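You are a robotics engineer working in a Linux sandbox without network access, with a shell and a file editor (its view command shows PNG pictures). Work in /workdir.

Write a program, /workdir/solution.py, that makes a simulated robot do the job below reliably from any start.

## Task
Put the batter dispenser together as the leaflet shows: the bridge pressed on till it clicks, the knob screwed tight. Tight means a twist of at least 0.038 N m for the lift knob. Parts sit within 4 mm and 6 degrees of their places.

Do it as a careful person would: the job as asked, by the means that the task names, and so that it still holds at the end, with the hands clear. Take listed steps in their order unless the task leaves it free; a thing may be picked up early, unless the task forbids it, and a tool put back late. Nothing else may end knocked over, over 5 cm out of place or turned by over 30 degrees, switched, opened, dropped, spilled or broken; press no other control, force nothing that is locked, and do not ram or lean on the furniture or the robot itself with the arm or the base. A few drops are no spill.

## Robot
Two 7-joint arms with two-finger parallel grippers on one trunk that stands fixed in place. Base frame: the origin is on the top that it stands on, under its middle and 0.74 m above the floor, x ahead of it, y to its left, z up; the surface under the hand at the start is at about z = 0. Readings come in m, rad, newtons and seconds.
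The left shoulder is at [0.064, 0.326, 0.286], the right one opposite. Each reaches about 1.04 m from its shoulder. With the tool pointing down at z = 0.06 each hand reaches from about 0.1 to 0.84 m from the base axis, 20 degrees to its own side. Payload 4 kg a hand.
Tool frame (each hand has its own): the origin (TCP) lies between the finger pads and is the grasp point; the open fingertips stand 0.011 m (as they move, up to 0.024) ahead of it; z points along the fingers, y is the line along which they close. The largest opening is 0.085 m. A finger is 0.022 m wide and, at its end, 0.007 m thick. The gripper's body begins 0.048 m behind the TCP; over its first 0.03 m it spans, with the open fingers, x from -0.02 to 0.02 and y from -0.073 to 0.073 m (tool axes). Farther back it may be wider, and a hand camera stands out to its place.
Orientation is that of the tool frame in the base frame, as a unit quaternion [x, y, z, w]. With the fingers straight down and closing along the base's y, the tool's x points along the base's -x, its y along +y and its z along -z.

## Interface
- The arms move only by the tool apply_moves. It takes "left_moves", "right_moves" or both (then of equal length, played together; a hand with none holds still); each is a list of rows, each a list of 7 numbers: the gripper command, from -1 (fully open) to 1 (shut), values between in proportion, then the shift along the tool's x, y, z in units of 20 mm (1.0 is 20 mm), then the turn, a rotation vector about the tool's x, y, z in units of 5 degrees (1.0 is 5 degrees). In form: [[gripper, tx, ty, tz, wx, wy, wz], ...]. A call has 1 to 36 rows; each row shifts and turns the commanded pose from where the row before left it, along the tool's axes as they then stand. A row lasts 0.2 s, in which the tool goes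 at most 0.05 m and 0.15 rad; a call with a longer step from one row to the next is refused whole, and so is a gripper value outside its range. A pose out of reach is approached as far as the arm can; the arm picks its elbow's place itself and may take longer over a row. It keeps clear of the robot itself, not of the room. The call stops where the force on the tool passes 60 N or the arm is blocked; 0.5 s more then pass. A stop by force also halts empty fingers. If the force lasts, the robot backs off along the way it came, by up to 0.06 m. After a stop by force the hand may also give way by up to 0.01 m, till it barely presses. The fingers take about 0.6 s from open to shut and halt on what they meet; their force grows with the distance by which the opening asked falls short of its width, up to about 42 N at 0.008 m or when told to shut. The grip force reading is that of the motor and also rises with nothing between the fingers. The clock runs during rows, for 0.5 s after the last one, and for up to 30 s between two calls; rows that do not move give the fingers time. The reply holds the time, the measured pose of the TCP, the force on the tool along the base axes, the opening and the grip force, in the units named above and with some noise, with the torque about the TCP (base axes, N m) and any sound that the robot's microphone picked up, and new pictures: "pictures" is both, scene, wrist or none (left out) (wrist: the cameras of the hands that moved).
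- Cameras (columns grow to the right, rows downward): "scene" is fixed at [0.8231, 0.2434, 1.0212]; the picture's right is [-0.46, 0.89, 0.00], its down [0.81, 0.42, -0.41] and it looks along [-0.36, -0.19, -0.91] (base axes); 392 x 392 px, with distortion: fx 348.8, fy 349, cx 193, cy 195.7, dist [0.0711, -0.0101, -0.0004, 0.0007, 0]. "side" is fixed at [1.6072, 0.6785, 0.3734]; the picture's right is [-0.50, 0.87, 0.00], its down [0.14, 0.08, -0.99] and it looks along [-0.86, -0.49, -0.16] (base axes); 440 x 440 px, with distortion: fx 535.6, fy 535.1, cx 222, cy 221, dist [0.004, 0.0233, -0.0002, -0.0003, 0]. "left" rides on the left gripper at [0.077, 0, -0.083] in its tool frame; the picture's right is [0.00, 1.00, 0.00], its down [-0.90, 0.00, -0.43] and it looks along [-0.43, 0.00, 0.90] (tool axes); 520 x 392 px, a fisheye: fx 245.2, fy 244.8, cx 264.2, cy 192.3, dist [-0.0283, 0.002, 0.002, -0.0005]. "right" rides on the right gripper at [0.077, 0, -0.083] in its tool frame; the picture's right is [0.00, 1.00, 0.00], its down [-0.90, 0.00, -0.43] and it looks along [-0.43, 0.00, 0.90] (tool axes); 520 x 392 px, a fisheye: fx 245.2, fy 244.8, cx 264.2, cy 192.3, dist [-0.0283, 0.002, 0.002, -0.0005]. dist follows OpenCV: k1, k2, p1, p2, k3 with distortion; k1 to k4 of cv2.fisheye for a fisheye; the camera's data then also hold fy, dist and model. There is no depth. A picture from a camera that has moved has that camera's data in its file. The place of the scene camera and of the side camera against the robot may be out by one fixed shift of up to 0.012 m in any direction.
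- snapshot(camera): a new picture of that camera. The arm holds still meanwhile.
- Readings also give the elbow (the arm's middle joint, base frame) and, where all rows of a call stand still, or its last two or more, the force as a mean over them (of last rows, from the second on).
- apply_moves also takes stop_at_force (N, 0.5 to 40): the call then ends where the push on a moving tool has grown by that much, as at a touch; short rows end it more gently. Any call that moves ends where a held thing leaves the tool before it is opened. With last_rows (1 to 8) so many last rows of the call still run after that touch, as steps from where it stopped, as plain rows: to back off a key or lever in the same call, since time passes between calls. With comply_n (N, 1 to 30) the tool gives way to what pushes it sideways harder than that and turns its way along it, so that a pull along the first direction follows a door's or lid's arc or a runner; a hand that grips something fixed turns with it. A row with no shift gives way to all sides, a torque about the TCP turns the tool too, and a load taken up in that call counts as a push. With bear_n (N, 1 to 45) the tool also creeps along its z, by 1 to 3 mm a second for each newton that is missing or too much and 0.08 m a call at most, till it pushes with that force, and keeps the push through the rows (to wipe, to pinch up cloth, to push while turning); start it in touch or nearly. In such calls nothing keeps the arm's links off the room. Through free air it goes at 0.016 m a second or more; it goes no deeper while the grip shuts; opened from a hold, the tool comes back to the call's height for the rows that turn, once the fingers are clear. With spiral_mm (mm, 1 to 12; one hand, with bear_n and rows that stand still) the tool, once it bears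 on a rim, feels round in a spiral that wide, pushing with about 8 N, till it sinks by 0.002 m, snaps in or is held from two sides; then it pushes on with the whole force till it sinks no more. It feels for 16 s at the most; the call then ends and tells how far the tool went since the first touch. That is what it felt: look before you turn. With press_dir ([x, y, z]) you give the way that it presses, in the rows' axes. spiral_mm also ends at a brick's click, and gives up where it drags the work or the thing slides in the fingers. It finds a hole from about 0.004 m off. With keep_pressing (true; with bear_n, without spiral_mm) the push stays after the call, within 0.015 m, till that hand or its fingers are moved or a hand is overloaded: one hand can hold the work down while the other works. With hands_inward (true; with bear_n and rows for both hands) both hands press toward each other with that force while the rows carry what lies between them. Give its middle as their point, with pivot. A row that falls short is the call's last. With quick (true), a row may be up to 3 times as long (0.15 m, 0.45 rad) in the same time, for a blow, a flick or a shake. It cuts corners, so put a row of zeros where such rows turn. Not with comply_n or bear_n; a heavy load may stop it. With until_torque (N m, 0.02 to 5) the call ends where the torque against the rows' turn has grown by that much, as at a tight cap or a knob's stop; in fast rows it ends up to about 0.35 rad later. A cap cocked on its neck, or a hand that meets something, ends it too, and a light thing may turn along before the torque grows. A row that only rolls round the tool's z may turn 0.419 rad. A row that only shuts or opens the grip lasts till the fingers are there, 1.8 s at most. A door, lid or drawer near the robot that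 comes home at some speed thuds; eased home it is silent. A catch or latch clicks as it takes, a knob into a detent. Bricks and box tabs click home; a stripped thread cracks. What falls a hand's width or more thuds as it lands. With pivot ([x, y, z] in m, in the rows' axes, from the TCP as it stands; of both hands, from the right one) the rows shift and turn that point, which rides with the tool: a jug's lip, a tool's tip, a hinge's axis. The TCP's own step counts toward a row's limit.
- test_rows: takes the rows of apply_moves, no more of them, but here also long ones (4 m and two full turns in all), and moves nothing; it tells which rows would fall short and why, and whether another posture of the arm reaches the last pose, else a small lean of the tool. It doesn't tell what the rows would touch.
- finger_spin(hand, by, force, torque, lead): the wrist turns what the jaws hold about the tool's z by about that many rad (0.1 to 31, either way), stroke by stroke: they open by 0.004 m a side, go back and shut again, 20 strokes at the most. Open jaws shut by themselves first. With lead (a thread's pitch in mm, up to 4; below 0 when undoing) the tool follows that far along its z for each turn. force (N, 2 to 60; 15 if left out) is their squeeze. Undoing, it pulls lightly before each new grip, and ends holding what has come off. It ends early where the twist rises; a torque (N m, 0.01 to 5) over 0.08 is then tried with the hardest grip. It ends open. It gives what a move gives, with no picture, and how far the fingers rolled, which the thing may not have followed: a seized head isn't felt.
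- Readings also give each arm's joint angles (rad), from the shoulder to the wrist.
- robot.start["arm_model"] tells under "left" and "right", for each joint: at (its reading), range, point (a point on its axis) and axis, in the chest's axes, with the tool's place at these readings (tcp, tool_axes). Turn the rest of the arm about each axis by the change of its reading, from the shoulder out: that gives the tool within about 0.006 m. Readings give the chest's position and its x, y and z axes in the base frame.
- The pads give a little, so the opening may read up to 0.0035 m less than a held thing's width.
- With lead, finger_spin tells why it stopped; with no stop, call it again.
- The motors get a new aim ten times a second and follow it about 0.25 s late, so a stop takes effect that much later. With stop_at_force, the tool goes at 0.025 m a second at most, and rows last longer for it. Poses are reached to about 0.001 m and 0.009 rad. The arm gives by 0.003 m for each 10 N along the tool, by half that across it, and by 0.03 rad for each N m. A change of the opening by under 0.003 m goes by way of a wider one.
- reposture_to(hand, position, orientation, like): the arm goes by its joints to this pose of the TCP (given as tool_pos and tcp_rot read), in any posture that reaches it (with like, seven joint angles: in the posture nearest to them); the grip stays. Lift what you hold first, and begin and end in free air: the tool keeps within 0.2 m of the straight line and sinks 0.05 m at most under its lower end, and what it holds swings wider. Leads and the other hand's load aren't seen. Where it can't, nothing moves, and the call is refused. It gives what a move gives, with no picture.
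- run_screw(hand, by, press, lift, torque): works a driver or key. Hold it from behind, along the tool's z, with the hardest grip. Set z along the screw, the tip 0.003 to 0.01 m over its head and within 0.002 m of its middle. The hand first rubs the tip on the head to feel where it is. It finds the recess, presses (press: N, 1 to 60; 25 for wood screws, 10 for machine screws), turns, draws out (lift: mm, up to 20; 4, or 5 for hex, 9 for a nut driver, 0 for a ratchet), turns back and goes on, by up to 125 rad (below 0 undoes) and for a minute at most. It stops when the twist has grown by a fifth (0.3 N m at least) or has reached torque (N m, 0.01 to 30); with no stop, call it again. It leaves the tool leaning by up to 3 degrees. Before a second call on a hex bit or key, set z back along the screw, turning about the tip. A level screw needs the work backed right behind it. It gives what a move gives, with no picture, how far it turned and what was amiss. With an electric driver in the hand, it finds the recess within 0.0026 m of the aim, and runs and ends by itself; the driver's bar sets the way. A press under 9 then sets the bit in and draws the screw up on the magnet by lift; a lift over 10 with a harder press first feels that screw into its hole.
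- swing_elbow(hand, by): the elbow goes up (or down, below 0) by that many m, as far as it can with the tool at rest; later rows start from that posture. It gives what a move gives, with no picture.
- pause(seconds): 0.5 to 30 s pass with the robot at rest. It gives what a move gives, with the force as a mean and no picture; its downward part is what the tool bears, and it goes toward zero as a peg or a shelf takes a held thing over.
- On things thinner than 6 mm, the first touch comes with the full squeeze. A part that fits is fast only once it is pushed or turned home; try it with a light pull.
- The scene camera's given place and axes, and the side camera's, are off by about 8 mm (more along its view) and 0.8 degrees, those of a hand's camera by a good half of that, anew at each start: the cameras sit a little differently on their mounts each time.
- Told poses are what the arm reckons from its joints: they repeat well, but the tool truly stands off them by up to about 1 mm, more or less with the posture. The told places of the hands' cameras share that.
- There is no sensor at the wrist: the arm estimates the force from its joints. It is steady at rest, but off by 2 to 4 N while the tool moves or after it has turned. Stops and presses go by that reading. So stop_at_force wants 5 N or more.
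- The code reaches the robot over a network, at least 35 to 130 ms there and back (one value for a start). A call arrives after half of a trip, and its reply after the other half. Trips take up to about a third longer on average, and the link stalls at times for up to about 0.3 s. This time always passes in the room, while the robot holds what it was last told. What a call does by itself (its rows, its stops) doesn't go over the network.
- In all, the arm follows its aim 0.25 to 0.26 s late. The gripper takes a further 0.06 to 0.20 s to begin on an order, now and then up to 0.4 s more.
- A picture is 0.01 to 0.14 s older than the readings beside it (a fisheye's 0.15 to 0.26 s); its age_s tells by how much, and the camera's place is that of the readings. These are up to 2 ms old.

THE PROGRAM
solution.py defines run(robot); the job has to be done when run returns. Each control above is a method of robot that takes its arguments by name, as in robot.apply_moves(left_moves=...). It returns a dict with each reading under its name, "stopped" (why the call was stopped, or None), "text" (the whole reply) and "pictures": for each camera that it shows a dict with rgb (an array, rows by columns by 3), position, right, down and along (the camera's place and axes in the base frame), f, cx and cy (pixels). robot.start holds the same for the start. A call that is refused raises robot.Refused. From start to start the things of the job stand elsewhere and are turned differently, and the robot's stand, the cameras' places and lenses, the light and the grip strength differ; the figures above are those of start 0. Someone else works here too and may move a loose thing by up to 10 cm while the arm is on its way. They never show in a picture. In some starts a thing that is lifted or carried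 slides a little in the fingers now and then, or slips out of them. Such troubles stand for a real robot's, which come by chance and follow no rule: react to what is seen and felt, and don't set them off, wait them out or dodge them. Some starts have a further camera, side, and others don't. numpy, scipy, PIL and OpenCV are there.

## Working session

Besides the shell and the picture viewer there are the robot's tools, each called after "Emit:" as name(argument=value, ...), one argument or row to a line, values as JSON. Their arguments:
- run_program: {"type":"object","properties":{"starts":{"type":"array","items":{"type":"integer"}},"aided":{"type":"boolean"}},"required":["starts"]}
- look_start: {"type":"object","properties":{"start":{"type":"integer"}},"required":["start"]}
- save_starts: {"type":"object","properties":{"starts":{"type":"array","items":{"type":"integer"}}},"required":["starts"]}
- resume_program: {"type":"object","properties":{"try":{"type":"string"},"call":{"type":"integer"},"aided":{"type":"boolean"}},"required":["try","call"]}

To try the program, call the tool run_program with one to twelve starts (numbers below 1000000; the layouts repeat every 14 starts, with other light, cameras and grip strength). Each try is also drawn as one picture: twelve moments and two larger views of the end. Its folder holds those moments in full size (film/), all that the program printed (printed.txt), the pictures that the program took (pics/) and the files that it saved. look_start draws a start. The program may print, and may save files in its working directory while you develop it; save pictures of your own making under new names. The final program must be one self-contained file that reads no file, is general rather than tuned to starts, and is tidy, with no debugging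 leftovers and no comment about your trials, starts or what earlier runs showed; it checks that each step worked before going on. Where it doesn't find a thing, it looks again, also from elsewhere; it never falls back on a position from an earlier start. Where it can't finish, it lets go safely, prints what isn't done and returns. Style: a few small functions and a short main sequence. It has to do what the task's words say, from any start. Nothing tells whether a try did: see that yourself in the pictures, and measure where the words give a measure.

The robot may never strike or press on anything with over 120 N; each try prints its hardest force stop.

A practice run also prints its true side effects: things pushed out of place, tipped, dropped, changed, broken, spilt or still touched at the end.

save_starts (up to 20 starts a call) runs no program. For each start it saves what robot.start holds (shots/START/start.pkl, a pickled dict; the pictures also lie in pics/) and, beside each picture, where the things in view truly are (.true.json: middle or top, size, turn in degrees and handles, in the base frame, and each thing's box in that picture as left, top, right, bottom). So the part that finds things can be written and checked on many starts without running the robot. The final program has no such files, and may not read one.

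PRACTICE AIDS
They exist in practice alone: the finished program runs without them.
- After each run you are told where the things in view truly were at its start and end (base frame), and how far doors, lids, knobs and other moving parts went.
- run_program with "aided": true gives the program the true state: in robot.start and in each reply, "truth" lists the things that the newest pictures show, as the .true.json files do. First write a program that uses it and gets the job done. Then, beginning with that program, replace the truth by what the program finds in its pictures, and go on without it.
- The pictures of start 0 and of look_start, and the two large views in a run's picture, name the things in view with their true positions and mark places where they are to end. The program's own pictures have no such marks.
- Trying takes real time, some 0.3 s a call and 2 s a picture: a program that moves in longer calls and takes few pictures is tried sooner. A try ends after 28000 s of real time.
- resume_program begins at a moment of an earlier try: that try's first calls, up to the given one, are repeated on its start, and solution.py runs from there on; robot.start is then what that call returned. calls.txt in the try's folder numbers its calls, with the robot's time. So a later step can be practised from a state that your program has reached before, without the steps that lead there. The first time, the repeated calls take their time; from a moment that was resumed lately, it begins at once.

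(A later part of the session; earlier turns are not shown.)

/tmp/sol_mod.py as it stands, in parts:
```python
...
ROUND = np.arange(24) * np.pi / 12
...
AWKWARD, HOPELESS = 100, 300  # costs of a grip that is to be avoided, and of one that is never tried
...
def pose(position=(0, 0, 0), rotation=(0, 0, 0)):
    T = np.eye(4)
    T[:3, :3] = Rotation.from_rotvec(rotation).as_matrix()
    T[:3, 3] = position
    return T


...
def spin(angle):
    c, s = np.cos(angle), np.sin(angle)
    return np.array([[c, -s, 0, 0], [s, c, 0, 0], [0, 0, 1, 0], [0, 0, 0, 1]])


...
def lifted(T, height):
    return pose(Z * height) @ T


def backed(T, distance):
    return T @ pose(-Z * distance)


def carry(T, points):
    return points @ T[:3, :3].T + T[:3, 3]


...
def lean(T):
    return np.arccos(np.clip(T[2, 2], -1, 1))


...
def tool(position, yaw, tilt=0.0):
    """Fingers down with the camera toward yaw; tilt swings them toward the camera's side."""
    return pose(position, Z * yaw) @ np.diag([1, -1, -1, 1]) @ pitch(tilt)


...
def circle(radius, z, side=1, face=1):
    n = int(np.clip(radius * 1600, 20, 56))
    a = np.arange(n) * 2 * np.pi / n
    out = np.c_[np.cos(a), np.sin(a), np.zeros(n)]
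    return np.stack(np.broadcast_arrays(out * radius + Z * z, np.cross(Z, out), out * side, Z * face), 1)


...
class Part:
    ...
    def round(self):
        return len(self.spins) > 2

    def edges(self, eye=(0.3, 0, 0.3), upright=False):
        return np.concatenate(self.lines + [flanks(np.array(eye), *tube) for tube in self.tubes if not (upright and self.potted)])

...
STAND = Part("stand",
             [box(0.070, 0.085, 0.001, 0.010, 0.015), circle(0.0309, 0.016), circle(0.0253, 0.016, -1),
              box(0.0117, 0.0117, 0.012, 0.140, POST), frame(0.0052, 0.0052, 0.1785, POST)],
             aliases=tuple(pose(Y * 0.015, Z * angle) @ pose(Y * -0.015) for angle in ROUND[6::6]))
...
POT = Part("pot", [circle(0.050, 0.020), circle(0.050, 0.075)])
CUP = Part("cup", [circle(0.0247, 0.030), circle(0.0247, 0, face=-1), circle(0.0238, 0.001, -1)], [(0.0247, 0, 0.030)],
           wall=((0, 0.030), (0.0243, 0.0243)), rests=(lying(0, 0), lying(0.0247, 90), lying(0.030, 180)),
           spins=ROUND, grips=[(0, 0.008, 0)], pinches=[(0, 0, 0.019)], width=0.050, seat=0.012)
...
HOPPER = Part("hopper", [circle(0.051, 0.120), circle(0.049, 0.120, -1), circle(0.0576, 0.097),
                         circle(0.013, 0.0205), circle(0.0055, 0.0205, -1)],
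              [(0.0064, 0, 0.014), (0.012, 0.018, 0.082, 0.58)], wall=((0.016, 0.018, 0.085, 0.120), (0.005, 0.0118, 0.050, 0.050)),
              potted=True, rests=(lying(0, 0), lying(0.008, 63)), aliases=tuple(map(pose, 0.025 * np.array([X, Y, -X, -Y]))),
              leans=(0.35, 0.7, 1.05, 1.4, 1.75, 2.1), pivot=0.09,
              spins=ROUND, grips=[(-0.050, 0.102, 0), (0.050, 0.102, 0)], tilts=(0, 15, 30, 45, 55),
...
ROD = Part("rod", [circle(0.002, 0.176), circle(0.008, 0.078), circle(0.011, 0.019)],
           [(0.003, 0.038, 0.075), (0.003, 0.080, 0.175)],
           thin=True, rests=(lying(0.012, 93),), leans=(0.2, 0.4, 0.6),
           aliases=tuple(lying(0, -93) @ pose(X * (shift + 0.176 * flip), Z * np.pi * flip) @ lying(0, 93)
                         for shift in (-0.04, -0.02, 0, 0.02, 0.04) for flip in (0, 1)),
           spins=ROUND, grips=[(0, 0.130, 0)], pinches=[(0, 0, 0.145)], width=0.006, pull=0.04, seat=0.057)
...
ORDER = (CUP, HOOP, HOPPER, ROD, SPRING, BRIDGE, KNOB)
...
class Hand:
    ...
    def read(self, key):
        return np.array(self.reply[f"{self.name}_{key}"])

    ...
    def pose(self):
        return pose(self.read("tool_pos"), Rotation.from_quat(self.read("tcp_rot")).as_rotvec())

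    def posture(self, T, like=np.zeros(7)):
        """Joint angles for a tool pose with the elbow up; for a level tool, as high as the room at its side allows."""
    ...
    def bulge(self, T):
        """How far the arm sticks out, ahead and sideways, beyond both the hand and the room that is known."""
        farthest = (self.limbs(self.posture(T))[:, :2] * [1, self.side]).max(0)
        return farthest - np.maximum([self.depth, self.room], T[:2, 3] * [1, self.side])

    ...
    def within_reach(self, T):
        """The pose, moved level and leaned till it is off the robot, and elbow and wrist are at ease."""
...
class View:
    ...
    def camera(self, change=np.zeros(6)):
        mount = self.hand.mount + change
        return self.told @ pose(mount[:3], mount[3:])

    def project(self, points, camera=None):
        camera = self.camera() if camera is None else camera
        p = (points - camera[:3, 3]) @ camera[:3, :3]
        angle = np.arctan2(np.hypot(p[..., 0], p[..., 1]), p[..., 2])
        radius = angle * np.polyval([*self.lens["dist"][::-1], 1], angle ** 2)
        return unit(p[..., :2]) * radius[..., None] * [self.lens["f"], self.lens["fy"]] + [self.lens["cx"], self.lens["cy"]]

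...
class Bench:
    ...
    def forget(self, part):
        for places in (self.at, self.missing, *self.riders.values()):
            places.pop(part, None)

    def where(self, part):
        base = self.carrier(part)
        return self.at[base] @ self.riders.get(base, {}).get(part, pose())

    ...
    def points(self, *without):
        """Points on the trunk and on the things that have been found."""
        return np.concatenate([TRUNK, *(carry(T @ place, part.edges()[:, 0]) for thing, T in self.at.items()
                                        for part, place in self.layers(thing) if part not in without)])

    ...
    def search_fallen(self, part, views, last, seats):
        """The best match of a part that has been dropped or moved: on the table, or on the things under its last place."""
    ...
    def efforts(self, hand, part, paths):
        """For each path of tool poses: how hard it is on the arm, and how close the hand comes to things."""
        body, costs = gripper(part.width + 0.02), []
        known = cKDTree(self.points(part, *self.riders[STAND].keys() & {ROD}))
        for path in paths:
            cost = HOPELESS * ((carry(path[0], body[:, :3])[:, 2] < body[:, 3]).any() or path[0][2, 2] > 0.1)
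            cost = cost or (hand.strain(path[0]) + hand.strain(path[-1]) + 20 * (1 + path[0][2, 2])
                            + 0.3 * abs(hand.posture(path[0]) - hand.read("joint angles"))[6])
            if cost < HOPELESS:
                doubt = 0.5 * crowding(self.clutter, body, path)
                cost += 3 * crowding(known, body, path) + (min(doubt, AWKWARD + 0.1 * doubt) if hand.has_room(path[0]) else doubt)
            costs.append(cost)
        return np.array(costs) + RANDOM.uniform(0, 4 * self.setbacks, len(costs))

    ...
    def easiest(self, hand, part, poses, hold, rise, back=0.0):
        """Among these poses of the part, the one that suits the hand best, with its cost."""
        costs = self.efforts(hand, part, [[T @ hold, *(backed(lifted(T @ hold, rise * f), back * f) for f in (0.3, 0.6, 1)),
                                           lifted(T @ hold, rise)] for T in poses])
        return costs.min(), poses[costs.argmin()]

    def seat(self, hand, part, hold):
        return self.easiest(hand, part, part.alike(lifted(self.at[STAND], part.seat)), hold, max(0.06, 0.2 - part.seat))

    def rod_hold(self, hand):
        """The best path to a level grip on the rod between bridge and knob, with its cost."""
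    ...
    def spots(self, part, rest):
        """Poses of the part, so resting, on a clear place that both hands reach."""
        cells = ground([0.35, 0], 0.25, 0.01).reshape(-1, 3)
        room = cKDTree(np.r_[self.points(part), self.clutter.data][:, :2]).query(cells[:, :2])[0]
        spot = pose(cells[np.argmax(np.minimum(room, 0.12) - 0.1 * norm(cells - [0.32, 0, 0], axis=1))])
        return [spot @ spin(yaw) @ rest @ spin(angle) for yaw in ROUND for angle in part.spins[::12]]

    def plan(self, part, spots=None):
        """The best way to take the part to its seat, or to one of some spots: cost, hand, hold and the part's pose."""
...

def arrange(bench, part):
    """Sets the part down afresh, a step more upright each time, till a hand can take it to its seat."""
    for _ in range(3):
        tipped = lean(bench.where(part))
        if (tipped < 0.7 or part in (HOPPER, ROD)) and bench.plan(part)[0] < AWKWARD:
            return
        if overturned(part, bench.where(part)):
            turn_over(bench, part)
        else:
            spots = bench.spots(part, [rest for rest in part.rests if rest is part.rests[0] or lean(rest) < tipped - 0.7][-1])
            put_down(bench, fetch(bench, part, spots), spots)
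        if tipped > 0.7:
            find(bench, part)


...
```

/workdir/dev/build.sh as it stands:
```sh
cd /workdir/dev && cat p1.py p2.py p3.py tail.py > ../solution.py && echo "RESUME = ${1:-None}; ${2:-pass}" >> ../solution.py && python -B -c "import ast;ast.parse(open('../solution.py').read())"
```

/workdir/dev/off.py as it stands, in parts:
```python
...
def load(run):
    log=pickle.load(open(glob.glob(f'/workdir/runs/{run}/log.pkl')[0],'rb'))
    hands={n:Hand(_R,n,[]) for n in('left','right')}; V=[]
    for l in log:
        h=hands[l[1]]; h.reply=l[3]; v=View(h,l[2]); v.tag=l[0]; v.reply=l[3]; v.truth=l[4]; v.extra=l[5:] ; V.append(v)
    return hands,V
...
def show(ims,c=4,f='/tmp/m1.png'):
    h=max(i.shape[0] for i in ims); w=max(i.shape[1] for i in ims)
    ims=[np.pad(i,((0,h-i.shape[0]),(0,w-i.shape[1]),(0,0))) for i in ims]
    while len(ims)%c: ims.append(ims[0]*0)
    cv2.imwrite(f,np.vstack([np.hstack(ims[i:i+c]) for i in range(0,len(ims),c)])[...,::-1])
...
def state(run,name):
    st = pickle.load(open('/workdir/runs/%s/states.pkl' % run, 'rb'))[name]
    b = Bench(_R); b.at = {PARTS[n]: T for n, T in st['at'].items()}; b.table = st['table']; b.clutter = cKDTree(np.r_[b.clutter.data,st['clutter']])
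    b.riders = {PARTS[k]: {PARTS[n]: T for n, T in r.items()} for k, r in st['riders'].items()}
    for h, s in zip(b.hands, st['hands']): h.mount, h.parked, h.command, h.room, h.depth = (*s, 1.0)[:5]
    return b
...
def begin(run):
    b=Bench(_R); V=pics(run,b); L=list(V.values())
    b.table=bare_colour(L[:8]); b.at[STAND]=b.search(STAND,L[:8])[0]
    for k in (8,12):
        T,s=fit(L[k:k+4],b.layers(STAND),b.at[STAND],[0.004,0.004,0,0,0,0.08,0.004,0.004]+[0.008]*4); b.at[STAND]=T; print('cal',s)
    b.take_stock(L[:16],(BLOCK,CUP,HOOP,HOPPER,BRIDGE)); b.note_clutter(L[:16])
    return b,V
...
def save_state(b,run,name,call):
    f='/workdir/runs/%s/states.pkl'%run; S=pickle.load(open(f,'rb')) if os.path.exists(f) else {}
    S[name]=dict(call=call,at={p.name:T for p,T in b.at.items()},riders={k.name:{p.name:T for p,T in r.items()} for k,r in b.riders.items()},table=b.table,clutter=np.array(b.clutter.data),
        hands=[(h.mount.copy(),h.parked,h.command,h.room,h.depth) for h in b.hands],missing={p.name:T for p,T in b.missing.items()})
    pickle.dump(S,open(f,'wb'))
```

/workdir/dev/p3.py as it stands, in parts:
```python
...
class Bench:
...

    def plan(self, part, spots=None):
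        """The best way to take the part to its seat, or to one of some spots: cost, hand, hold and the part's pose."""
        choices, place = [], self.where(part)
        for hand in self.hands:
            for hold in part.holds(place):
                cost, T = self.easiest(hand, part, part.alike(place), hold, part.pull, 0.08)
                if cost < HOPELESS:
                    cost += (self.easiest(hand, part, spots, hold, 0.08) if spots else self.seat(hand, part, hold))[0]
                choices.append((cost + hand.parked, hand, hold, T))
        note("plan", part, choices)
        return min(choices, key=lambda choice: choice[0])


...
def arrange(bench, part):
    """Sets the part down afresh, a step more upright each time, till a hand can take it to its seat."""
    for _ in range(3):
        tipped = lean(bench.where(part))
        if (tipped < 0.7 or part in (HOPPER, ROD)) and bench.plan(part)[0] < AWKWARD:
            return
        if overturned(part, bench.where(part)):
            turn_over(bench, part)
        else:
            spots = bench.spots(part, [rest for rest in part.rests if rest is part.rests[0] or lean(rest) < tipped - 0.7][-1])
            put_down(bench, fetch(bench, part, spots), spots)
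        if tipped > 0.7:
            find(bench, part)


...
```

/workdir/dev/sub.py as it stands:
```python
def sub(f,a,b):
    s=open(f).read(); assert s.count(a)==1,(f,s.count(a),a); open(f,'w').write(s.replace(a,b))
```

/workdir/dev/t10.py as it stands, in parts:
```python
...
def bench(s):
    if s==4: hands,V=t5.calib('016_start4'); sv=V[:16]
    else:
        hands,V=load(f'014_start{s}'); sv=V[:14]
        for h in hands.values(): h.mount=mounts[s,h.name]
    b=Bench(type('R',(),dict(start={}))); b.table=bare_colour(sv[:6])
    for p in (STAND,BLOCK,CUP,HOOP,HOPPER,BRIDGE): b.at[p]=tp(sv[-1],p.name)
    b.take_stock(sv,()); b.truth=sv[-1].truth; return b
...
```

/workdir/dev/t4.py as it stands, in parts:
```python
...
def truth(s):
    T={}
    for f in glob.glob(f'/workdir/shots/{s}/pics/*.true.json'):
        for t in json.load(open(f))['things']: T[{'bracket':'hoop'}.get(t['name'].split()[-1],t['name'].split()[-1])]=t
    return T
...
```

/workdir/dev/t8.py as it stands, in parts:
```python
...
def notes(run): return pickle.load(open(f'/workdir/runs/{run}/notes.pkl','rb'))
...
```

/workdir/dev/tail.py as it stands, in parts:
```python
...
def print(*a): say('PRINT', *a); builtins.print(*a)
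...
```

```bash
cd /workdir; cat > solution.py <<'E'
def run(robot):
    print("\n".join(l for l in robot.start["text"].split("\n") if not l.startswith(("left", "chest"))))
    robot.snapshot(camera="right")
    robot.snapshot(camera="side")
    r = robot.pause(seconds=1)
    print("\n".join(l for l in r["text"].split("\n") if not l.startswith(("left", "chest"))))
E
cd dev; cat > t74.py <<'E'
from off import *
import sol_mod
run='047_start146'
b,V=begin(run); print([(h.room,h.depth) for h in b.hands], list(V))
b.taken_from[CUP]=b.at[CUP]; last=lifted(b.at[CUP],.1); b.forget(CUP)
T,s=b.search_fallen(CUP,[V[k] for k in (109,113,116,119)],last,[]); print(T,s)
b.at[CUP]=T; b.hands[0].parked=True
save_state(b,run,'cup',94)
E
python t74.py > /tmp/t74.txt 2>&1 &
```

```text
(no output)
```

Emit:
resume_program(
  try="047_start146",
  call=97,
)

```text
start 146: the program ran to its end; ended at 264 s after 3 calls; force stops 0; side effects: none; picture: runs/050_start146/film.png
truly, at the start (base frame, m): dispenser stand middle [0.231, 0.011, 0.089], turned 78.0 degrees; drip cup middle [0.391, -0.237, 0.015], turned 91.0 degrees; hoop bracket middle [0.285, 0.221, 0.017], turned 54.0 degrees; batter hopper middle [0.264, 0.411, 0.069], turned -104.0 degrees; valve rod middle [0.289, -0.224, 0.096], turned -103.0 degrees; valve spring middle [0.28, -0.265, 0.045], turned -103.0 degrees; guide bridge middle [0.255, -0.127, 0.014], turned -150.0 degrees; lift knob middle [0.27, -0.306, 0.04], turned -103.0 degrees; leaflet middle [0.501, 0.025, 0.133], turned -90.0 degrees; parts block middle [0.28, -0.265, 0.023], turned -103.0 degrees; draining pot middle [0.264, 0.411, 0.052], turned -104.0 degrees
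truly, at the end (base frame, m): dispenser stand middle [0.231, 0.011, 0.089], turned 78.0 degrees; drip cup middle [0.391, -0.237, 0.025], turned 96.0 degrees; hoop bracket middle [0.285, 0.221, 0.017], turned 54.0 degrees; batter hopper middle [0.264, 0.411, 0.069], turned -104.0 degrees; valve rod middle [0.289, -0.224, 0.096], turned -103.0 degrees; valve spring middle [0.28, -0.265, 0.045], turned -103.0 degrees; guide bridge middle [0.255, -0.127, 0.014], turned -150.0 degrees; lift knob middle [0.27, -0.306, 0.04], turned -103.0 degrees; parts block middle [0.28, -0.265, 0.023], turned -103.0 degrees; leaflet middle [0.501, 0.025, 0.133], turned -90.0 degrees
t: 262.7
right_tool_pos: [0.4468, -0.2558, 0.2873]
right_tcp_rot: [0.959, 0.083, -0.246, -0.111]
right_force: [0.0, 0.1, 0.7]
right_wrist_torque: [0.07, -0.21, -0.06]
right_grip_width: 0.0851
right_grasp_force: 0.0
right_joint angles: [0.03, 0.595, -0.014, 1.243, -0.19, 1.813, 0.133]
right_elbow: [0.2961, -0.3281, 0.6341]
right joints allow a turn about the tool's z of: [3.665, -3.84]
the right wrist leant on something, up to 46 N
hardest press of base, trunk or arm so far: 46 N
stops so far: 1
stopped in row 2 (right hand): the arm was blocked (hand on something outside); the commanded pose is now the measured one
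t: 264.5
right_tool_pos: [0.447, -0.2559, 0.2874]
right_tcp_rot: [0.959, 0.083, -0.246, -0.111]
right_force: [-0.9, 0.8, 0.2]
right_mean force: [-0.62, 0.61, 0.31]
right_wrist_torque: [-0.02, -0.31, -0.06]
right_grip_width: 0.0851
right_grasp_force: 0.1
right_joint angles: [0.03, 0.595, -0.014, 1.241, -0.19, 1.815, 0.133]
right_elbow: [0.2961, -0.3281, 0.6341]
hardest press of base, trunk or arm so far: 46 N
stops so far: 1
```

```bash
cd /workdir; cp dev/final_v2.py solution.py; cat /tmp/t74.txt; ls runs/050_start146/pics
```

```text
cal 0.966798418972332
cal 0.9225563909774436
[(np.float64(0.5450000000000013), np.float64(0.5550000000000008)), (np.float64(0.5449999999999999), np.float64(0.5550000000000008))] [4, 8, 12, 16, 23, 27, 31, 35, 43, 47, 51, 55, 64, 68, 71, 75, 87, 90, 109, 113, 116, 119]
[[-0.0378 -0.0866  0.9955  0.3741]
 [ 0.2063  0.9741  0.0925 -0.241 ]
 [-0.9778  0.2089 -0.0189  0.0258]
 [ 0.      0.      0.      1.    ]] 0.8213256484149856
126_right.json
126_right.png
127_side.json
127_side.png
```

View /workdir/runs/050_start146/pics/127_side.png

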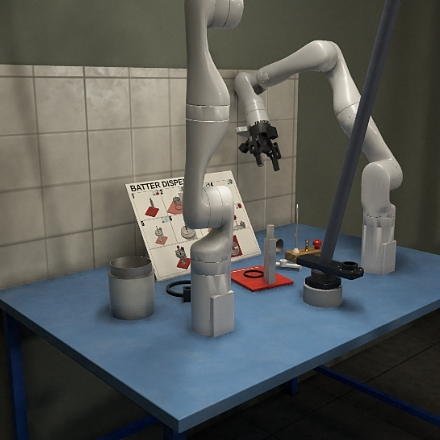

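```bash
cd /workdir/dev; cat > t75.py <<'E'
from off import *
import sol_mod
b=state('047_start146','cup')
for h,q in zip(b.hands,([0.302,-0.079,0.007,0.499,0.272,1.536,-0.117],[0.03,0.604,-0.005,1.115,-0.201,1.925,0.103])): h.reply={h.name+'_joint angles':q}
C=[]; sol_mod.note=lambda tag,p,c,*a: C.append(c)
spots=b.spots(CUP,pose()); b.plan(CUP,spots)
for cost,h,hold,T in sorted(C[0],key=lambda c:c[0])[:12]:
    U=T@hold; B=backed(U,.1); H=h.within_reach(lifted(B,.32-B[2,3]))
    print('%6.1f %-5s'%(cost,h.name),'z',U[:3,2].round(2),'x',U[:3,0].round(2),'bulge at grip/backed/top',h.bulge(U).round(3),h.bulge(B).round(3),h.bulge(H).round(3),'take %.0f'%b.easiest(h,CUP,[T],hold,.02,.08)[0])
E
python t75.py
```

```text
  83.6 right z [-0.59  0.12 -0.8 ] x [ 0.81  0.19 -0.56] bulge at grip/backed/top [ 0.027 -0.215] [ 0.085 -0.215] [ 0.062 -0.215] take 61
 163.1 left  z [-0.55 -0.31 -0.78] x [ 0.83 -0.1  -0.55] bulge at grip/backed/top [ 0.014 -0.215] [ 0.068 -0.215] [ 0.021 -0.215] take 153
 199.6 right z [-0.72  0.08 -0.69] x [-0.69 -0.21  0.69] bulge at grip/backed/top [ 0.069 -0.215] [ 0.14  -0.215] [ 0.067 -0.215] take 191
 263.1 left  z [-0.68 -0.29 -0.67] x [-0.72  0.15  0.67] bulge at grip/backed/top [ 0.058 -0.215] [ 0.101 -0.215] [ 0.039 -0.215] take 255
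 300.0 right z [ 0.68  0.38 -0.63] x [ 0.73 -0.26  0.63] bulge at grip/backed/top [-0.091 -0.106] [-0.256  0.13 ] [-0.288 -0.072] take 300
 300.0 right z [ 0.79  0.33 -0.51] x [ 0.6  -0.32  0.73] bulge at grip/backed/top [-0.117 -0.143] [-0.371  0.094] [-0.375  0.003] take 300
 300.0 right z [ 0.54  0.42 -0.73] x [-0.84  0.19 -0.51] bulge at grip/backed/top [-0.152 -0.121] [-0.303 -0.062] [-0.303 -0.129] take 300
 301.0 left  z [ 0.79  0.33 -0.51] x [ 0.6  -0.32  0.73] bulge at grip/backed/top [-0.291 -0.215] [-0.37  -0.215] [-0.37  -0.215] take 300
 301.0 left  z [-0.84  0.19 -0.51] x [-0.54 -0.42  0.73] bulge at grip/backed/top [ 0.01  -0.215] [ 0.038 -0.215] [-0.037 -0.215] take 300
 301.3 right z [-0.02  0.21 -0.98] x [ 1.    0.09 -0.  ] bulge at grip/backed/top [-0.156 -0.215] [-0.154 -0.215] [-0.154 -0.215] take 1
 302.1 right z [-0.02  0.21 -0.98] x [-1.   -0.09  0.  ] bulge at grip/backed/top [-0.156 -0.215] [-0.154 -0.215] [-0.154 -0.215] take 2
 302.7 right z [-0.83  0.05 -0.56] x [-0.56 -0.22  0.8 ] bulge at grip/backed/top [ 0.104 -0.215] [ 0.186 -0.215] [ 0.07  -0.215] take 299
```

```bash
cd /workdir/dev; for f in p1 p2 p3; do cp $f.py $f.bak7; done; cat > e81.py <<'E'
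from sub import sub
sub('p3.py','''                            + 0.3 * abs(hand.posture(path[0]) - hand.read("joint angles"))[6])
''','''                            + 0.3 * abs(hand.posture(path[0]) - hand.read("joint angles"))[6]
                            + 5000 * max(0, *(hand.bulge(path[-2]) - 0.015)))
''')
sub('p3.py','''        """Poses of the part, so resting, on a clear place that both hands reach."""''','''        """Poses of the part, so resting, on a clear place that both hands reach; what lies, lies crosswise."""''')
sub('p3.py','''        return [spot @ spin(yaw) @ rest @ spin(angle) for yaw in ROUND for angle in part.spins[::12]]
''','''        poses = [spot @ spin(yaw) @ rest @ spin(angle) for yaw in ROUND for angle in part.spins[::12]]
        return [T for T in poses if abs(T[0, 2]) < 0.3]
''')
sub('p3.py','''def arrange(bench, part):
    """Sets the part down afresh, a step more upright each time, till a hand can take it to its seat."""
    for _ in range(3):
''','''def next_spots(bench, part):
    """Where to set the part down a step more upright; where that is too hard, where to lay it as it lies."""
    rests = [rest for rest in part.rests if rest is part.rests[0] or lean(rest) < lean(bench.where(part)) + 0.7]
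    options = [bench.spots(part, rest) for rest in rests[-2:]]
    return options[np.argmin([bench.plan(part, spots)[0] + 60 * i for i, spots in enumerate(options)])]


def arrange(bench, part):
    """Sets the part down afresh till a hand can take it to its seat."""
    for _ in range(4):
''')
sub('p3.py','''            spots = bench.spots(part, [rest for rest in part.rests if rest is part.rests[0] or lean(rest) < tipped - 0.7][-1])
''','''            spots = next_spots(bench, part)
''')
E
python e81.py
cat > t76.py <<'E'
"""normal plans in every layout: costs and how far the arm bulges"""
from off import *
import sol_mod
from multiprocessing import Pool
def rest_arms(b):
    for h in b.hands: h.reply={h.name+'_joint angles':h.posture(tool([.44,.3*h.side,.88],0,1.2))}
def job(run):
    out=[]
    for p in ORDER:
        b=state(run,p.name); rest_arms(b); c,h,hold,T=b.plan(p); U=T@hold
        out.append('%s %.0f/%.0f'%(p.name[:4],c,1e3*max(0,h.bulge(backed(U,.1)).max())))
    b=state(run,'screw'); rest_arms(b)
    for h in b.hands:
        c,path=b.rod_hold(h); out.append('hold %.0f/%.0f'%(c,1e3*max(0,max(h.bulge(T).max() for T in path))))
    return '%s L%-2d '%(run,int(run.split('start')[1])%14)+'  '.join(out)
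RUNS={}
for f in sorted(glob.glob('/workdir/runs/0[34]*/states.pkl')):
    S=pickle.load(open(f,'rb')); r=f.split('/')[-2]
    if 'screw' in S and 'cup' in S and len(S['cup']['hands'][0])>4: RUNS[int(r.split('start')[1])%14]=r
if __name__=='__main__':
    with Pool(2) as p:
        for o in p.imap(job,[RUNS[k] for k in sorted(RUNS)]): print(o,flush=True)
E
time python t76.py; python t75.py | head -3
```

```text
035_start84 L0  cup 2/0  hoop 1/0  hopp 12/0  rod 0/0  spri 0/0  brid 1/0  knob 1/0  hold 24/0  hold 34/0
044_start113 L1  cup 3/0  hoop 0/0  hopp 2/0  rod 0/0  spri 0/0  brid 38/0  knob 1/0  hold 22/0  hold 22/0
038_start86 L2  cup 1/0  hoop 1/0  hopp 6/0  rod 1/0  spri 4/0  brid 0/0  knob 4/0  hold 89/12  hold 26/0
044_start115 L3  cup 4/0  hoop 1/0  hopp 7/0  rod 1/0  spri 0/0  brid 0/0  knob 2/0  hold 21/0  hold 21/0
044_start116 L4  cup 2/0  hoop 1/0  hopp 1/0  rod 0/0  spri 0/0  brid 0/0  knob 1/0  hold 24/0  hold 23/0
044_start117 L5  cup 4/0  hoop 2/0  hopp 1/0  rod 0/0  spri 1/0  brid 1/0  knob 1/0  hold 24/0  hold 25/0
044_start118 L6  cup 4/0  hoop 2/0  hopp 3/0  rod 0/0  spri 0/0  brid 1/0  knob 1/0  hold 28/0  hold 24/0
044_start119 L7  cup 2/0  hoop 0/0  hopp 2/0  rod 0/0  spri 0/0  brid 0/0  knob 1/0  hold 25/0  hold 21/0
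038_start92 L8  cup 2/0  hoop 1/0  hopp 1/0  rod 0/0  spri 1/0  brid 1/0  knob 0/0  hold 26/0  hold 23/0
035_start79 L9  cup 3/0  hoop 4/0  hopp 0/0  rod 5/0  spri 2/0  brid 0/0  knob 2/0  hold 22/0  hold 27/0
035_start80 L10 cup 3/0  hoop 1/0  hopp 14/0  rod 0/0  spri 0/0  brid 1/0  knob 1/0  hold 21/0  hold 27/0
044_start123 L11 cup 2/0  hoop 2/0  hopp 13/0  rod 1/0  spri 0/0  brid 0/0  knob 1/0  hold 22/0  hold 25/0
044_start124 L12 cup 2/0  hoop 3/0  hopp 1/0  rod 0/0  spri 0/0  brid 0/0  knob 0/0  hold 143/0  hold 22/0
035_start83 L13 cup 2/0  hoop 0/0  hopp 1/0  rod 0/0  spri 0/0  brid 1/0  knob 0/0  hold 31/0  hold 30/0
 300.0 right z [-0.6   0.32 -0.73] x [ 0.79  0.33 -0.51] bulge at grip/backed/top [ 0.032 -0.202] [ 0.093 -0.17 ] [ 0.062 -0.167] take 300
 300.0 right z [ 0.68  0.38 -0.63] x [ 0.73 -0.26  0.63] bulge at grip/backed/top [-0.091 -0.106] [-0.256  0.13 ] [-0.288 -0.072] take 300
 300.0 right z [ 0.79  0.33 -0.51] x [ 0.6  -0.32  0.73] bulge at grip/backed/top [-0.117 -0.143] [-0.371  0.094] [-0.375  0.003] take 300
real	0m33.252s
user	0m55.631s
sys	0m1.601s
```

```bash
cd /workdir/dev; cat > t77.py <<'E'
"""planning-only run of arrange for random fallen poses"""
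from t76 import *
def sim(a):
    run,name,k,seed=a; r=np.random.default_rng(seed); p=PARTS[name]; b=state(run,name); rest_arms(b)
    if p is HOPPER: b.at[POT]=pose(b.at[HOPPER][:3,3]*[1,1,0])
    home=b.where(p)[:3,3]*[1,1,0]; b.forget(p); tree=cKDTree(np.r_[b.points(),b.clutter.data][:,:2])
    for _ in range(500):
        f=r.uniform(); xy=(home*f+(1-f)*b.at[STAND][:3,3])+r.normal(0,.06,3)*[1,1,0]
        T=pose(xy,Z*r.uniform(0,7))@p.rests[k]
        if tree.query(carry(T,p.edges()[:,0])[:,:2])[0].min()>.025: break
    b.at[p]=T; steps=[]
    for _ in range(4):
        tipped=lean(b.where(p))
        if (tipped<.7 or p in (HOPPER,ROD)) and b.plan(p)[0]<AWKWARD: break
        spots=next_spots(b,p); c,h,hold,U=b.plan(p,spots)
        steps.append('%.0f>%.0f c%.0f b%.0f'%(np.degrees(tipped),np.degrees(lean(spots[0])),c,1e3*max(0,h.bulge(backed(U@hold,.1)).max())))
        if c>HOPELESS: break
        b.at[p]=b.easiest(h,p,spots,hold,.08)[1]
    c=b.plan(p)[0]; bad=c>AWKWARD or (lean(b.at[p])>.7 and p not in(HOPPER,ROD))
    return 'L%-2d %-6s %s hd %4.0f '%(int(run.split('start')[1])%14,name,T[:2,3].round(2),np.degrees(np.arctan2(T[1,2],T[0,2])))+' | '.join(steps)+' | final %.0f'%c+(' <<<<' if bad else '')
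if __name__=='__main__':
    r=np.random.default_rng(1); J=[(RUNS[int(r.integers(14))],n,k,int(r.integers(1e6))) for n,k,m in (('cup',1,14),('cup',2,6),('knob',1,8),('knob',2,4),('spring',1,6),('hopper',1,8),('rod',0,8)) for _ in range(m)]
    with Pool(2) as p:
        for o in p.imap(sim,J): print(o,flush=True)
E
time timeout 570 python t77.py
```

```text
L6  cup    [ 0.42 -0.29] hd   63 90>90 c6 b0 | 90>90 c6 b0 | 90>90 c6 b0 | 90>90 c6 b0 | final 46 <<<<
L10 cup    [0.16 0.08] hd  -70 90>0 c14 b0 | final 2
L0  cup    [ 0.37 -0.05] hd  -58 90>0 c23 b0 | final 2
L11 cup    [0.36 0.13] hd -102 90>0 c13 b0 | final 2
L3  cup    [0.21 0.13] hd  -57 90>0 c13 b0 | final 2
L12 cup    [0.5  0.01] hd    5 90>0 c14 b0 | final 2
L3  cup    [ 0.4  -0.06] hd  -65 90>0 c49 b0 | final 2
L3  cup    [0.28 0.01] hd -134 90>0 c14 b0 | final 2
L9  cup    [ 0.13 -0.19] hd  176 90>90 c4 b0 | 90>90 c2 b0 | 90>0 c13 b11 | final 3
L1  cup    [0.41 0.16] hd  -94 90>0 c19 b0 | final 2
L12 cup    [ 0.42 -0.15] hd  101 90>0 c14 b0 | final 2
L11 cup    [0.38 0.12] hd  -98 90>0 c13 b0 | final 2
L11 cup    [0.36 0.12] hd -132 90>0 c13 b0 | final 2
L6  cup    [ 0.49 -0.22] hd -105 90>0 c13 b30 | final 4
L1  cup    [0.45 0.07] hd   26 180>90 c13 b0 | 90>90 c1 b0 | 90>90 c1 b0 | 90>90 c1 b0 | final 20 <<<<
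L1  cup    [0.41 0.07] hd    3 180>90 c13 b0 | 90>90 c1 b0 | 90>90 c1 b0 | 90>90 c1 b0 | final 20 <<<<
L13 cup    [0.36 0.12] hd   10 180>90 c13 b0 | 90>90 c1 b0 | 90>0 c17 b0 | final 2
L5  cup    [ 0.13 -0.1 ] hd -129 180>90 c17 b0 | 90>0 c15 b0 | final 4
L12 cup    [0.37 0.08] hd  -56 180>90 c13 b0 | 90>90 c2 b0 | 90>90 c2 b0 | 90>90 c2 b0 | final 84 <<<<
L7  cup    [0.42 0.04] hd  -77 180>90 c13 b0 | 90>0 c13 b0 | final 2
L0  knob   [0.33 0.05] hd -145 90>0 c13 b0 | final 0
L0  knob   [ 0.08 -0.16] hd   14 90>0 c14 b0 | final 0
L6  knob   [ 0.35 -0.19] hd    7 90>90 c4 b0 | 90>90 c0 b0 | 90>0 c15 b0 | final 0
L1  knob   [ 0.17 -0.06] hd -151 90>90 c2 b0 | 90>0 c12 b0 | final 0
L10 knob   [ 0.25 -0.06] hd   13 90>90 c2 b0 | 90>0 c13 b0 | final 0
L1  knob   [ 0.22 -0.12] hd  -82 90>0 c14 b0 | final 0
L4  knob   [ 0.52 -0.23] hd   37 90>90 c2 b0 | 90>0 c28 b0 | final 0
L12 knob   [0.21 0.06] hd   48 90>90 c0 b0 | 90>0 c13 b0 | final 0
L10 knob   [ 0.31 -0.15] hd  -33 180>90 c12 b0 | 90>0 c13 b0 | final 0
L4  knob   [ 0.24 -0.17] hd   20 180>90 c13 b0 | 90>0 c28 b0 | final 0
L5  knob   [ 0.33 -0.09] hd  113 180>90 c29 b0 | 90>90 c1 b0 | 90>90 c1 b0 | 90>90 c1 b0 | final 21 <<<<
L4  knob   [ 0.43 -0.14] hd  -67 180>90 c13 b0 | 90>0 c28 b0 | final 0
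L5  spring [ 0.31 -0.1 ] hd  159 90>0 c24 b0 | final 1
L6  spring [ 0.15 -0.28] hd   38 90>0 c13 b0 | final 1
L5  spring [ 0.21 -0.17] hd  -58 90>0 c17 b0 | final 1
L10 spring [ 0.23 -0.04] hd  100 90>0 c14 b0 | final 0
L5  spring [ 0.24 -0.12] hd -138 90>0 c46 b0 | final 1
L10 spring [ 0.27 -0.15] hd   40 90>90 c2 b0 | 90>0 c13 b0 | final 0
L12 hopper [ 0.62 -0.05] hd -173  | final 7
L5  hopper [0.2  0.26] hd   27  | final 8
L6  hopper [0.27 0.25] hd  153  | final 14
L10 hopper [ 0.67 -0.05] hd  -36  | final 14
L3  hopper [ 0.78 -0.02] hd -141  | final 7
L11 hopper [0.75 0.06] hd  -80  | final 8
L4  hopper [0.26 0.13] hd   74  | final 7
L8  hopper [0.4  0.31] hd -122  | final 7
L9  rod    [ 0.18 -0.17] hd  -69  | final 14
L13 rod    [ 0.29 -0.1 ] hd  -24  | final 19
L0  rod    [ 0.37 -0.04] hd  -27  | final 15
L7  rod    [ 0.3  -0.11] hd  -18  | final 16
L0  rod    [ 0.29 -0.07] hd   16  | final 32
L10 rod    [ 0.3  -0.18] hd  104  | final 14
L12 rod    [0.27 0.07] hd  -38  | final 13
L7  rod    [ 0.25 -0.12] hd   24  | final 23
real	1m44.561s
user	3m26.416s
sys	0m0.898s
```

```bash
cd /workdir/dev; cat > e82.py <<'E'
from sub import sub
sub('p3.py','''that both hands reach; what lies, lies crosswise."""''','''that both hands reach."""''')
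sub('p3.py','''        poses = [spot @ spin(yaw) @ rest @ spin(angle) for yaw in ROUND for angle in part.spins[::12]]
        return [T for T in poses if abs(T[0, 2]) < 0.3]
''','''        return [spot @ spin(yaw) @ rest @ spin(angle) for yaw in ROUND for angle in part.spins[::12]]
''')
sub('p3.py','''    def plan(self, part, spots=None):
        """The best way to take the part to its seat, or to one of some spots: cost, hand, hold and the part's pose."""
        choices, place = [], self.where(part)
''','''    def plan(self, part, place, spots=None):
        """The best way to take the part from a place to its seat, or to one of some spots: cost, hand, hold and its pose."""
        choices = []
''')
sub('p3.py','bench.plan(part, spots)\n        if cost > HOPELESS','bench.plan(part, bench.where(part), spots)\n        if cost > HOPELESS')
sub('p3.py','bench.plan(part)[0] < AWKWARD','bench.plan(part, bench.where(part))[0] < AWKWARD')
sub('p3.py','''    """Where to set the part down a step more upright; where that is too hard, where to lay it as it lies."""
    rests = [rest for rest in part.rests if rest is part.rests[0] or lean(rest) < lean(bench.where(part)) + 0.7]
    options = [bench.spots(part, rest) for rest in rests[-2:]]
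    return options[np.argmin([bench.plan(part, spots)[0] + 60 * i for i, spots in enumerate(options)])]
''','''    """Where to set the part down: upright, or else on its side so that it is easier to set upright from there."""
    place, upright = bench.where(part), bench.spots(part, part.rests[0])
    direct = bench.plan(part, place, upright)[0]
    if direct < 60 or lean(place) < 0.7 or part is ROD:
        return upright
    onward = [(bench.plan(part, T, upright)[0], T) for T in bench.spots(part, part.rests[1])]
    limit = min(direct - 30, min(cost for cost, _ in onward) + 25)
    return [T for cost, T in onward if cost < limit] or upright
''')
sub('t77.py','b.plan(p)[0]<AWKWARD','b.plan(p,b.where(p))[0]<AWKWARD'); sub('t77.py','b.plan(p,spots)','b.plan(p,b.where(p),spots)'); sub('t77.py','c=b.plan(p)[0]','c=b.plan(p,b.where(p))[0]')
sub('t76.py','b.plan(p)','b.plan(p,b.where(p))')
sub('t77.py',"for o in p.imap(sim,J)","for o in p.imap(sim,[J[i] for i in (0,8,14,15,16,17,18,19,22,23,24,26,27,28,29,30,31,37)])")
E
python e82.py; grep -n "\.plan(" p3.py; time timeout 575 python t77.py
```

```text
421:        cost, hand, hold, T = bench.plan(part, bench.where(part), spots)
567:    direct = bench.plan(part, place, upright)[0]
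570:    onward = [(bench.plan(part, T, upright)[0], T) for T in bench.spots(part, part.rests[1])]
579:        if (tipped < 0.7 or part in (HOPPER, ROD)) and bench.plan(part, bench.where(part))[0] < AWKWARD:
L6  cup    [ 0.42 -0.29] hd   63 90>90 c3 b0 | 90>0 c13 b0 | final 4
L9  cup    [ 0.13 -0.19] hd  176 90>90 c4 b0 | 90>0 c35 b0 | final 3
L1  cup    [0.45 0.07] hd   26 180>90 c13 b0 | 90>0 c13 b0 | final 2
L1  cup    [0.41 0.07] hd    3 180>90 c13 b0 | 90>0 c13 b0 | final 2
L13 cup    [0.36 0.12] hd   10 180>90 c13 b17 | 90>0 c13 b0 | final 2
L5  cup    [ 0.13 -0.1 ] hd -129 180>90 c17 b0 | 90>0 c34 b0 | final 4
L12 cup    [0.37 0.08] hd  -56 180>90 c13 b5 | 90>0 c17 b0 | final 2
L7  cup    [0.42 0.04] hd  -77 180>90 c13 b0 | 90>0 c13 b0 | final 2
L6  knob   [ 0.35 -0.19] hd    7 90>90 c5 b0 | 90>0 c34 b0 | final 0
L1  knob   [ 0.17 -0.06] hd -151 90>90 c2 b0 | 90>0 c14 b0 | final 0
L10 knob   [ 0.25 -0.06] hd   13 90>90 c2 b0 | 90>0 c13 b0 | final 0
L4  knob   [ 0.52 -0.23] hd   37 90>90 c1 b0 | 90>0 c13 b0 | final 0
L12 knob   [0.21 0.06] hd   48 90>90 c0 b0 | 90>0 c13 b0 | final 0
L10 knob   [ 0.31 -0.15] hd  -33 180>90 c12 b0 | 90>0 c24 b0 | final 0
L4  knob   [ 0.24 -0.17] hd   20 180>90 c13 b0 | 90>0 c28 b0 | final 0
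L5  knob   [ 0.33 -0.09] hd  113 180>90 c31 b0 | 90>0 c23 b0 | final 1
L4  knob   [ 0.43 -0.14] hd  -67 180>90 c13 b0 | 90>0 c28 b0 | final 0
L10 spring [ 0.27 -0.15] hd   40 90>90 c2 b0 | 90>0 c13 b0 | final 0
real	4m28.931s
user	8m36.304s
sys	0m0.736s
```

```bash
cd /workdir/dev; sh build.sh "('047_start146','cup')" "STOP='hoop'"
```

```text
(no output)
```

Emit:
resume_program(
  try="047_start146",
  call=94,
  aided=true,
)

```text
start 146: the program ran to its end; ended at 812 s after 257 calls; force stops 0; side effects: none; picture: runs/051_start146/film.png
truly, at the start (base frame, m): dispenser stand middle [0.231, 0.011, 0.089], turned 78.0 degrees; drip cup middle [0.391, -0.237, 0.015], turned 91.0 degrees; hoop bracket middle [0.285, 0.221, 0.017], turned 54.0 degrees; batter hopper middle [0.264, 0.411, 0.069], turned -104.0 degrees; valve rod middle [0.289, -0.224, 0.096], turned -103.0 degrees; valve spring middle [0.28, -0.265, 0.045], turned -103.0 degrees; guide bridge middle [0.255, -0.127, 0.014], turned -150.0 degrees; lift knob middle [0.27, -0.306, 0.04], turned -103.0 degrees; leaflet middle [0.501, 0.025, 0.133], turned -90.0 degrees; parts block middle [0.28, -0.265, 0.023], turned -103.0 degrees; draining pot middle [0.264, 0.411, 0.052], turned -104.0 degrees
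truly, at the end (base frame, m): dispenser stand middle [0.231, 0.011, 0.089], turned 78.0 degrees; drip cup middle [0.247, 0.008, 0.027], turned -15.0 degrees; hoop bracket middle [0.285, 0.221, 0.017], turned 54.0 degrees; batter hopper middle [0.264, 0.411, 0.069], turned -104.0 degrees; valve rod middle [0.289, -0.224, 0.096], turned -103.0 degrees; valve spring middle [0.28, -0.265, 0.045], turned -103.0 degrees; guide bridge middle [0.255, -0.127, 0.014], turned -150.0 degrees; lift knob middle [0.27, -0.306, 0.04], turned -103.0 degrees; leaflet middle [0.501, 0.025, 0.133], turned -90.0 degrees; parts block middle [0.28, -0.265, 0.023], turned -103.0 degrees
Trying again: the cup slipped out.
```

```bash
cd /workdir; cp dev/final_v2.py solution.py; grep -v "^   truth" runs/051_start146/dev.txt | grep -vE "^$|^plan" | cut -c1-230 | head -50
```

```text
== cup from call 94
locate cup #100 v0 0.77 ERR[-2. -1.  1.] lean 91/90
locate cup #103 v1 0.72 ERR[-2. -1.  1.] lean 91/90
gripped cup #108 301s r [ 0.398  -0.2393  0.0376] F [-1.4  0.6  1. ] M -0.150 w 0.0496 41.9 true [0.391, -0.237, 0.025] [-0.008, 0.058] 96.0 90
low way cup #110 304s r [ 0.4121 -0.2467  0.0942] F [-1.2  0.   0.5] M -0.100 w 0.0496 41.4 true [0.406, -0.245, 0.082] [0.049, 0.115] 96.0 90 off [224.7 123.3 -71.9]
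   #119 344s apply_moves low way cup stopped in row 32 (right hand): the force on the tool changed by as much as was asked; the commanded pose now lies on the row's line, as far along as the tool got
put cup #119 344s r [ 0.1171 -0.124   0.0379] F [-0.3  0.6 -0.6] M 0.010 w 0.0496 42.0 true [0.113, -0.128, 0.025] [-0.004, 0.055] 135.0 91 off [ 0.9 -0.2  1.8]
last cup #139 v5 0.00 ERR[ 1. -3. -0.] lean 90/90
far cup #139 v5 0.95 ERR[-2. -1. -0.] lean 90/90
near cup #139 v5 0.96 ERR[-2. -1.  0.] lean 90/90
locate cup #145 v6 0.92 ERR[ 0. -0. -0.] lean 90/90
locate cup #148 v7 0.89 ERR[ 0.  0. -0.] lean 90/90
gripped cup #153 406s l [ 0.1199 -0.1187  0.0332] F [0.6 0.7 0.8] M 0.030 w 0.0496 41.3 true [0.11, -0.126, 0.025] [-0.001, 0.051] 135.0 90
low way cup #155 408s l [ 0.1452 -0.1031  0.0805] F [-1.1 -1.6  0.7] M -0.130 w 0.0496 42.1 true [0.135, -0.11, 0.072] [0.047, 0.098] 135.0 90 off [19.6 21.4  1.5]
put cup #166 425s l [ 0.1057 -0.146   0.0266] F [-0.5 -1.4  0.4] M -0.190 w 0.0496 42.1 true [0.1, -0.14, 0.015] [0.0, 0.03] -149.0 180 off [-0.3 -0.  -0.9]
last cup #183 v11 0.00 ERR[-0.  0.  0.] lean 0/180
far cup #183 v11 0.97 ERR[-2. -0.  0.] lean 180/180
near cup #183 v11 0.99 ERR[-2. -1. -0.] lean 179/180
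hollow [1.05 1.01 1.01 1.02] cup #183 v11 0.00 ERR[-2. -0.  0.] lean 180/180
locate cup #190 v12 0.80 ERR[0. 1. 0.] lean 180/180
locate cup #193 v13 0.75 ERR[0. 1. 0.] lean 180/180
gripped cup #198 508s l [ 0.1087 -0.1348  0.0238] F [ 0.6 -0.2 -2.3] M 0.120 w 0.0501 41.6 true [0.1, -0.14, 0.015] [0.0, 0.03] -148.0 180
   REFUSED reposture_to gripped cup it found no way there; nothing moved {'position': array([ 0.34, -0.41,  0.41]), 'like': array([ 1.27,  0.54, -0.04,  1.4 ,  1.34,  0.22, -0.05])} [0.775, 0.431, -0.072, 1.723, 2.218, -1.379, -0.
   REFUSED reposture_to gripped cup it found no way there; nothing moved {'position': array([ 0.34, -0.41,  0.41]), 'like': array([ 1.27,  0.54, -0.04,  1.4 ,  1.34,  0.22, -0.05])} [1.002, 0.492, -0.08, 1.557, 1.791, -0.576, -0.5
put cup #207 543s l [ 0.1051 -0.1385  0.0345] F [ 0.9 -0.3  4.4] M 0.200 w 0.0501 41.6 true [0.113, -0.135, 0.025] [-0.001, 0.051] -60.0 90 off [-0.3 -1.6 -0. ]
last cup #224 v17 0.00 ERR[ 1. -0. -0.] lean 90/90
far cup #224 v17 0.90 ERR[-2. -0. -0.] lean 90/90
near cup #224 v17 0.94 ERR[-2.  0.  1.] lean 91/90
locate cup #230 v18 0.89 ERR[-2. -0.  1.] lean 91/90
locate cup #233 v19 0.83 ERR[-2. -0.  1.] lean 91/90
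gripped cup #238 618s l [ 0.1076 -0.1359  0.0379] F [ 2.9  0.9 -1. ] M 0.100 w 0.0504 41.7 true [0.111, -0.131, 0.025] [-0.004, 0.054] -60.0 90
low way cup #240 620s l [ 0.1107 -0.1409  0.098 ] F [ 1.7 -0.3 -4.2] M 0.100 w 0.0504 41.5 true [0.115, -0.136, 0.085] [0.056, 0.114] -60.0 90 off [-4.1 -0.5  5.7]
   #253 641s apply_moves low way cup stopped in row 35 (left hand): the force on the tool changed by as much as was asked; the commanded pose now lies on the row's line, as far along as the tool got
put cup #253 641s l [ 0.1199 -0.1405  0.0391] F [0.  0.5 0.4] M 0.090 w 0.0501 41.6 true [0.114, -0.14, 0.025] [-0.007, 0.058] 87.0 91 off [ 1.1 -0.5  2.4]
last cup #270 v23 0.00 ERR[  1. -13.  -0.] lean 90/90
far cup #270 v23 0.99 ERR[-2. -0. -0.] lean 90/90
near cup #270 v23 0.99 ERR[-1. -1.  1.] lean 90/90
locate cup #276 v24 0.67 ERR[-1. -0. -0.] lean 90/90
locate cup #279 v25 0.63 ERR[-1. -0. -0.] lean 90/90
gripped cup #284 694s l [ 0.1246 -0.1269  0.0347] F [-0.4 -0.3 -2.8] M -0.080 w 0.0504 41.7 true [0.114, -0.127, 0.025] [-0.005, 0.054] -90.0 90
low way cup #286 697s l [ 0.1478 -0.1277  0.0875] F [-0.6  0.  -2.4] M 0.050 w 0.0504 41.5 true [0.137, -0.127, 0.078] [0.048, 0.107] -90.0 90 off [ -50.8  -71.2 -213.4]
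   #292 714s apply_moves low way cup heard: thud
   #293 715s apply_moves low way cup stopped in row 3 (left hand): the held thing left the tool; the commanded pose is now the measured one
PRINT Trying again: the cup slipped out.
last cup #309 v29 0.00 err(99.1 38.3 273.3) tilt 32.9/0
far cup #309 v29 0.98 err(-2.4 -0.5 0.0) tilt 180.0/0
near cup #309 v29 0.98 err(-2.5 -0.6 -0.7) tilt 179.2/0
hollow [1.69 3.63 4.59 2.57] cup #309 v29 0.00 err(-2.4 -0.5 0.0) tilt 180.0/0
seated cup #309 v29 0.67 err(131.6 81.9 14.2) tilt 0.4/0
locate cup #315 v30 0.95 err(-1.6 -0.1 0.0) tilt 0.0/0
```

```bash
cd /workdir/dev; cat > t78.py <<'E'
from off import *
run='051_start146'; hands,V=load(run); st=pickle.load(open(f'/workdir/runs/{run}/states.pkl','rb')); N=pickle.load(open(f'/workdir/runs/{run}/notes.pkl','rb'))
for h,s in zip(hands.values(),st['cup']['hands']): h.mount=s[0]
ims=[]
for j in (5,17,23):
    P={n[0]:n[3] for n in N if n[2]==j}; T=P['far'][0]
    print(j,{k:(v[0][:3,2].round(2),round(v[1],2)) for k,v in P.items()},V[j].truth['cup'])
    for v in V[j-3:j+3]:
        u=v.project(carry(T,np.array([[0,0,.015],[0,0,.05]]))); r=int(0.045*245/norm(v.camera()[:3,3]-T[:3,3])); s=280/(2*r)
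        M=np.array([[s,0,(r-u[0,0])*s],[0,s,(r-u[0,1])*s]]); im=cv2.warpAffine((255*(v.lens['rgb']/255)**.8).astype(np.uint8),M,(280,280),flags=cv2.INTER_CUBIC)
        cv2.circle(im,tuple(int(k) for k in M@[*u[1],1]),4,(0,255,0),-1); ims.append(im)
show(ims,6)
E
python t78.py
```

```text
5 {'last': (array([0.71, 0.71, 0.  ]), 0), 'far': (array([0.7 , 0.71, 0.  ]), np.float64(0.95)), 'near': (array([ 0.7 ,  0.71, -0.01]), np.float64(0.96))} {'name': 'drip cup', 'centre': [0.11, -0.126, 0.025], 'size': [0.05, 0.05, 0.03], 'yaw': 135.0, 'tilt': 90, 'foot_top_z': [0.0, 0.051]}
17 {'last': (array([0.87, 0.5 , 0.  ]), 0), 'far': (array([0.86, 0.5 , 0.  ]), np.float64(0.9)), 'near': (array([-0.87, -0.5 , -0.02]), np.float64(0.94))} {'name': 'drip cup', 'centre': [0.112, -0.132, 0.025], 'size': [0.05, 0.05, 0.03], 'yaw': -60.0, 'tilt': 90, 'foot_top_z': [-0.004, 0.054]}
23 {'last': (array([1., 0., 0.]), 0), 'far': (array([1.  , 0.01, 0.  ]), np.float64(0.99)), 'near': (array([ 1.  ,  0.01, -0.  ]), np.float64(0.99))} {'name': 'drip cup', 'centre': [0.114, -0.127, 0.025], 'size': [0.05, 0.05, 0.03], 'yaw': -90.0, 'tilt': 90, 'foot_top_z': [-0.005, 0.054]}
```

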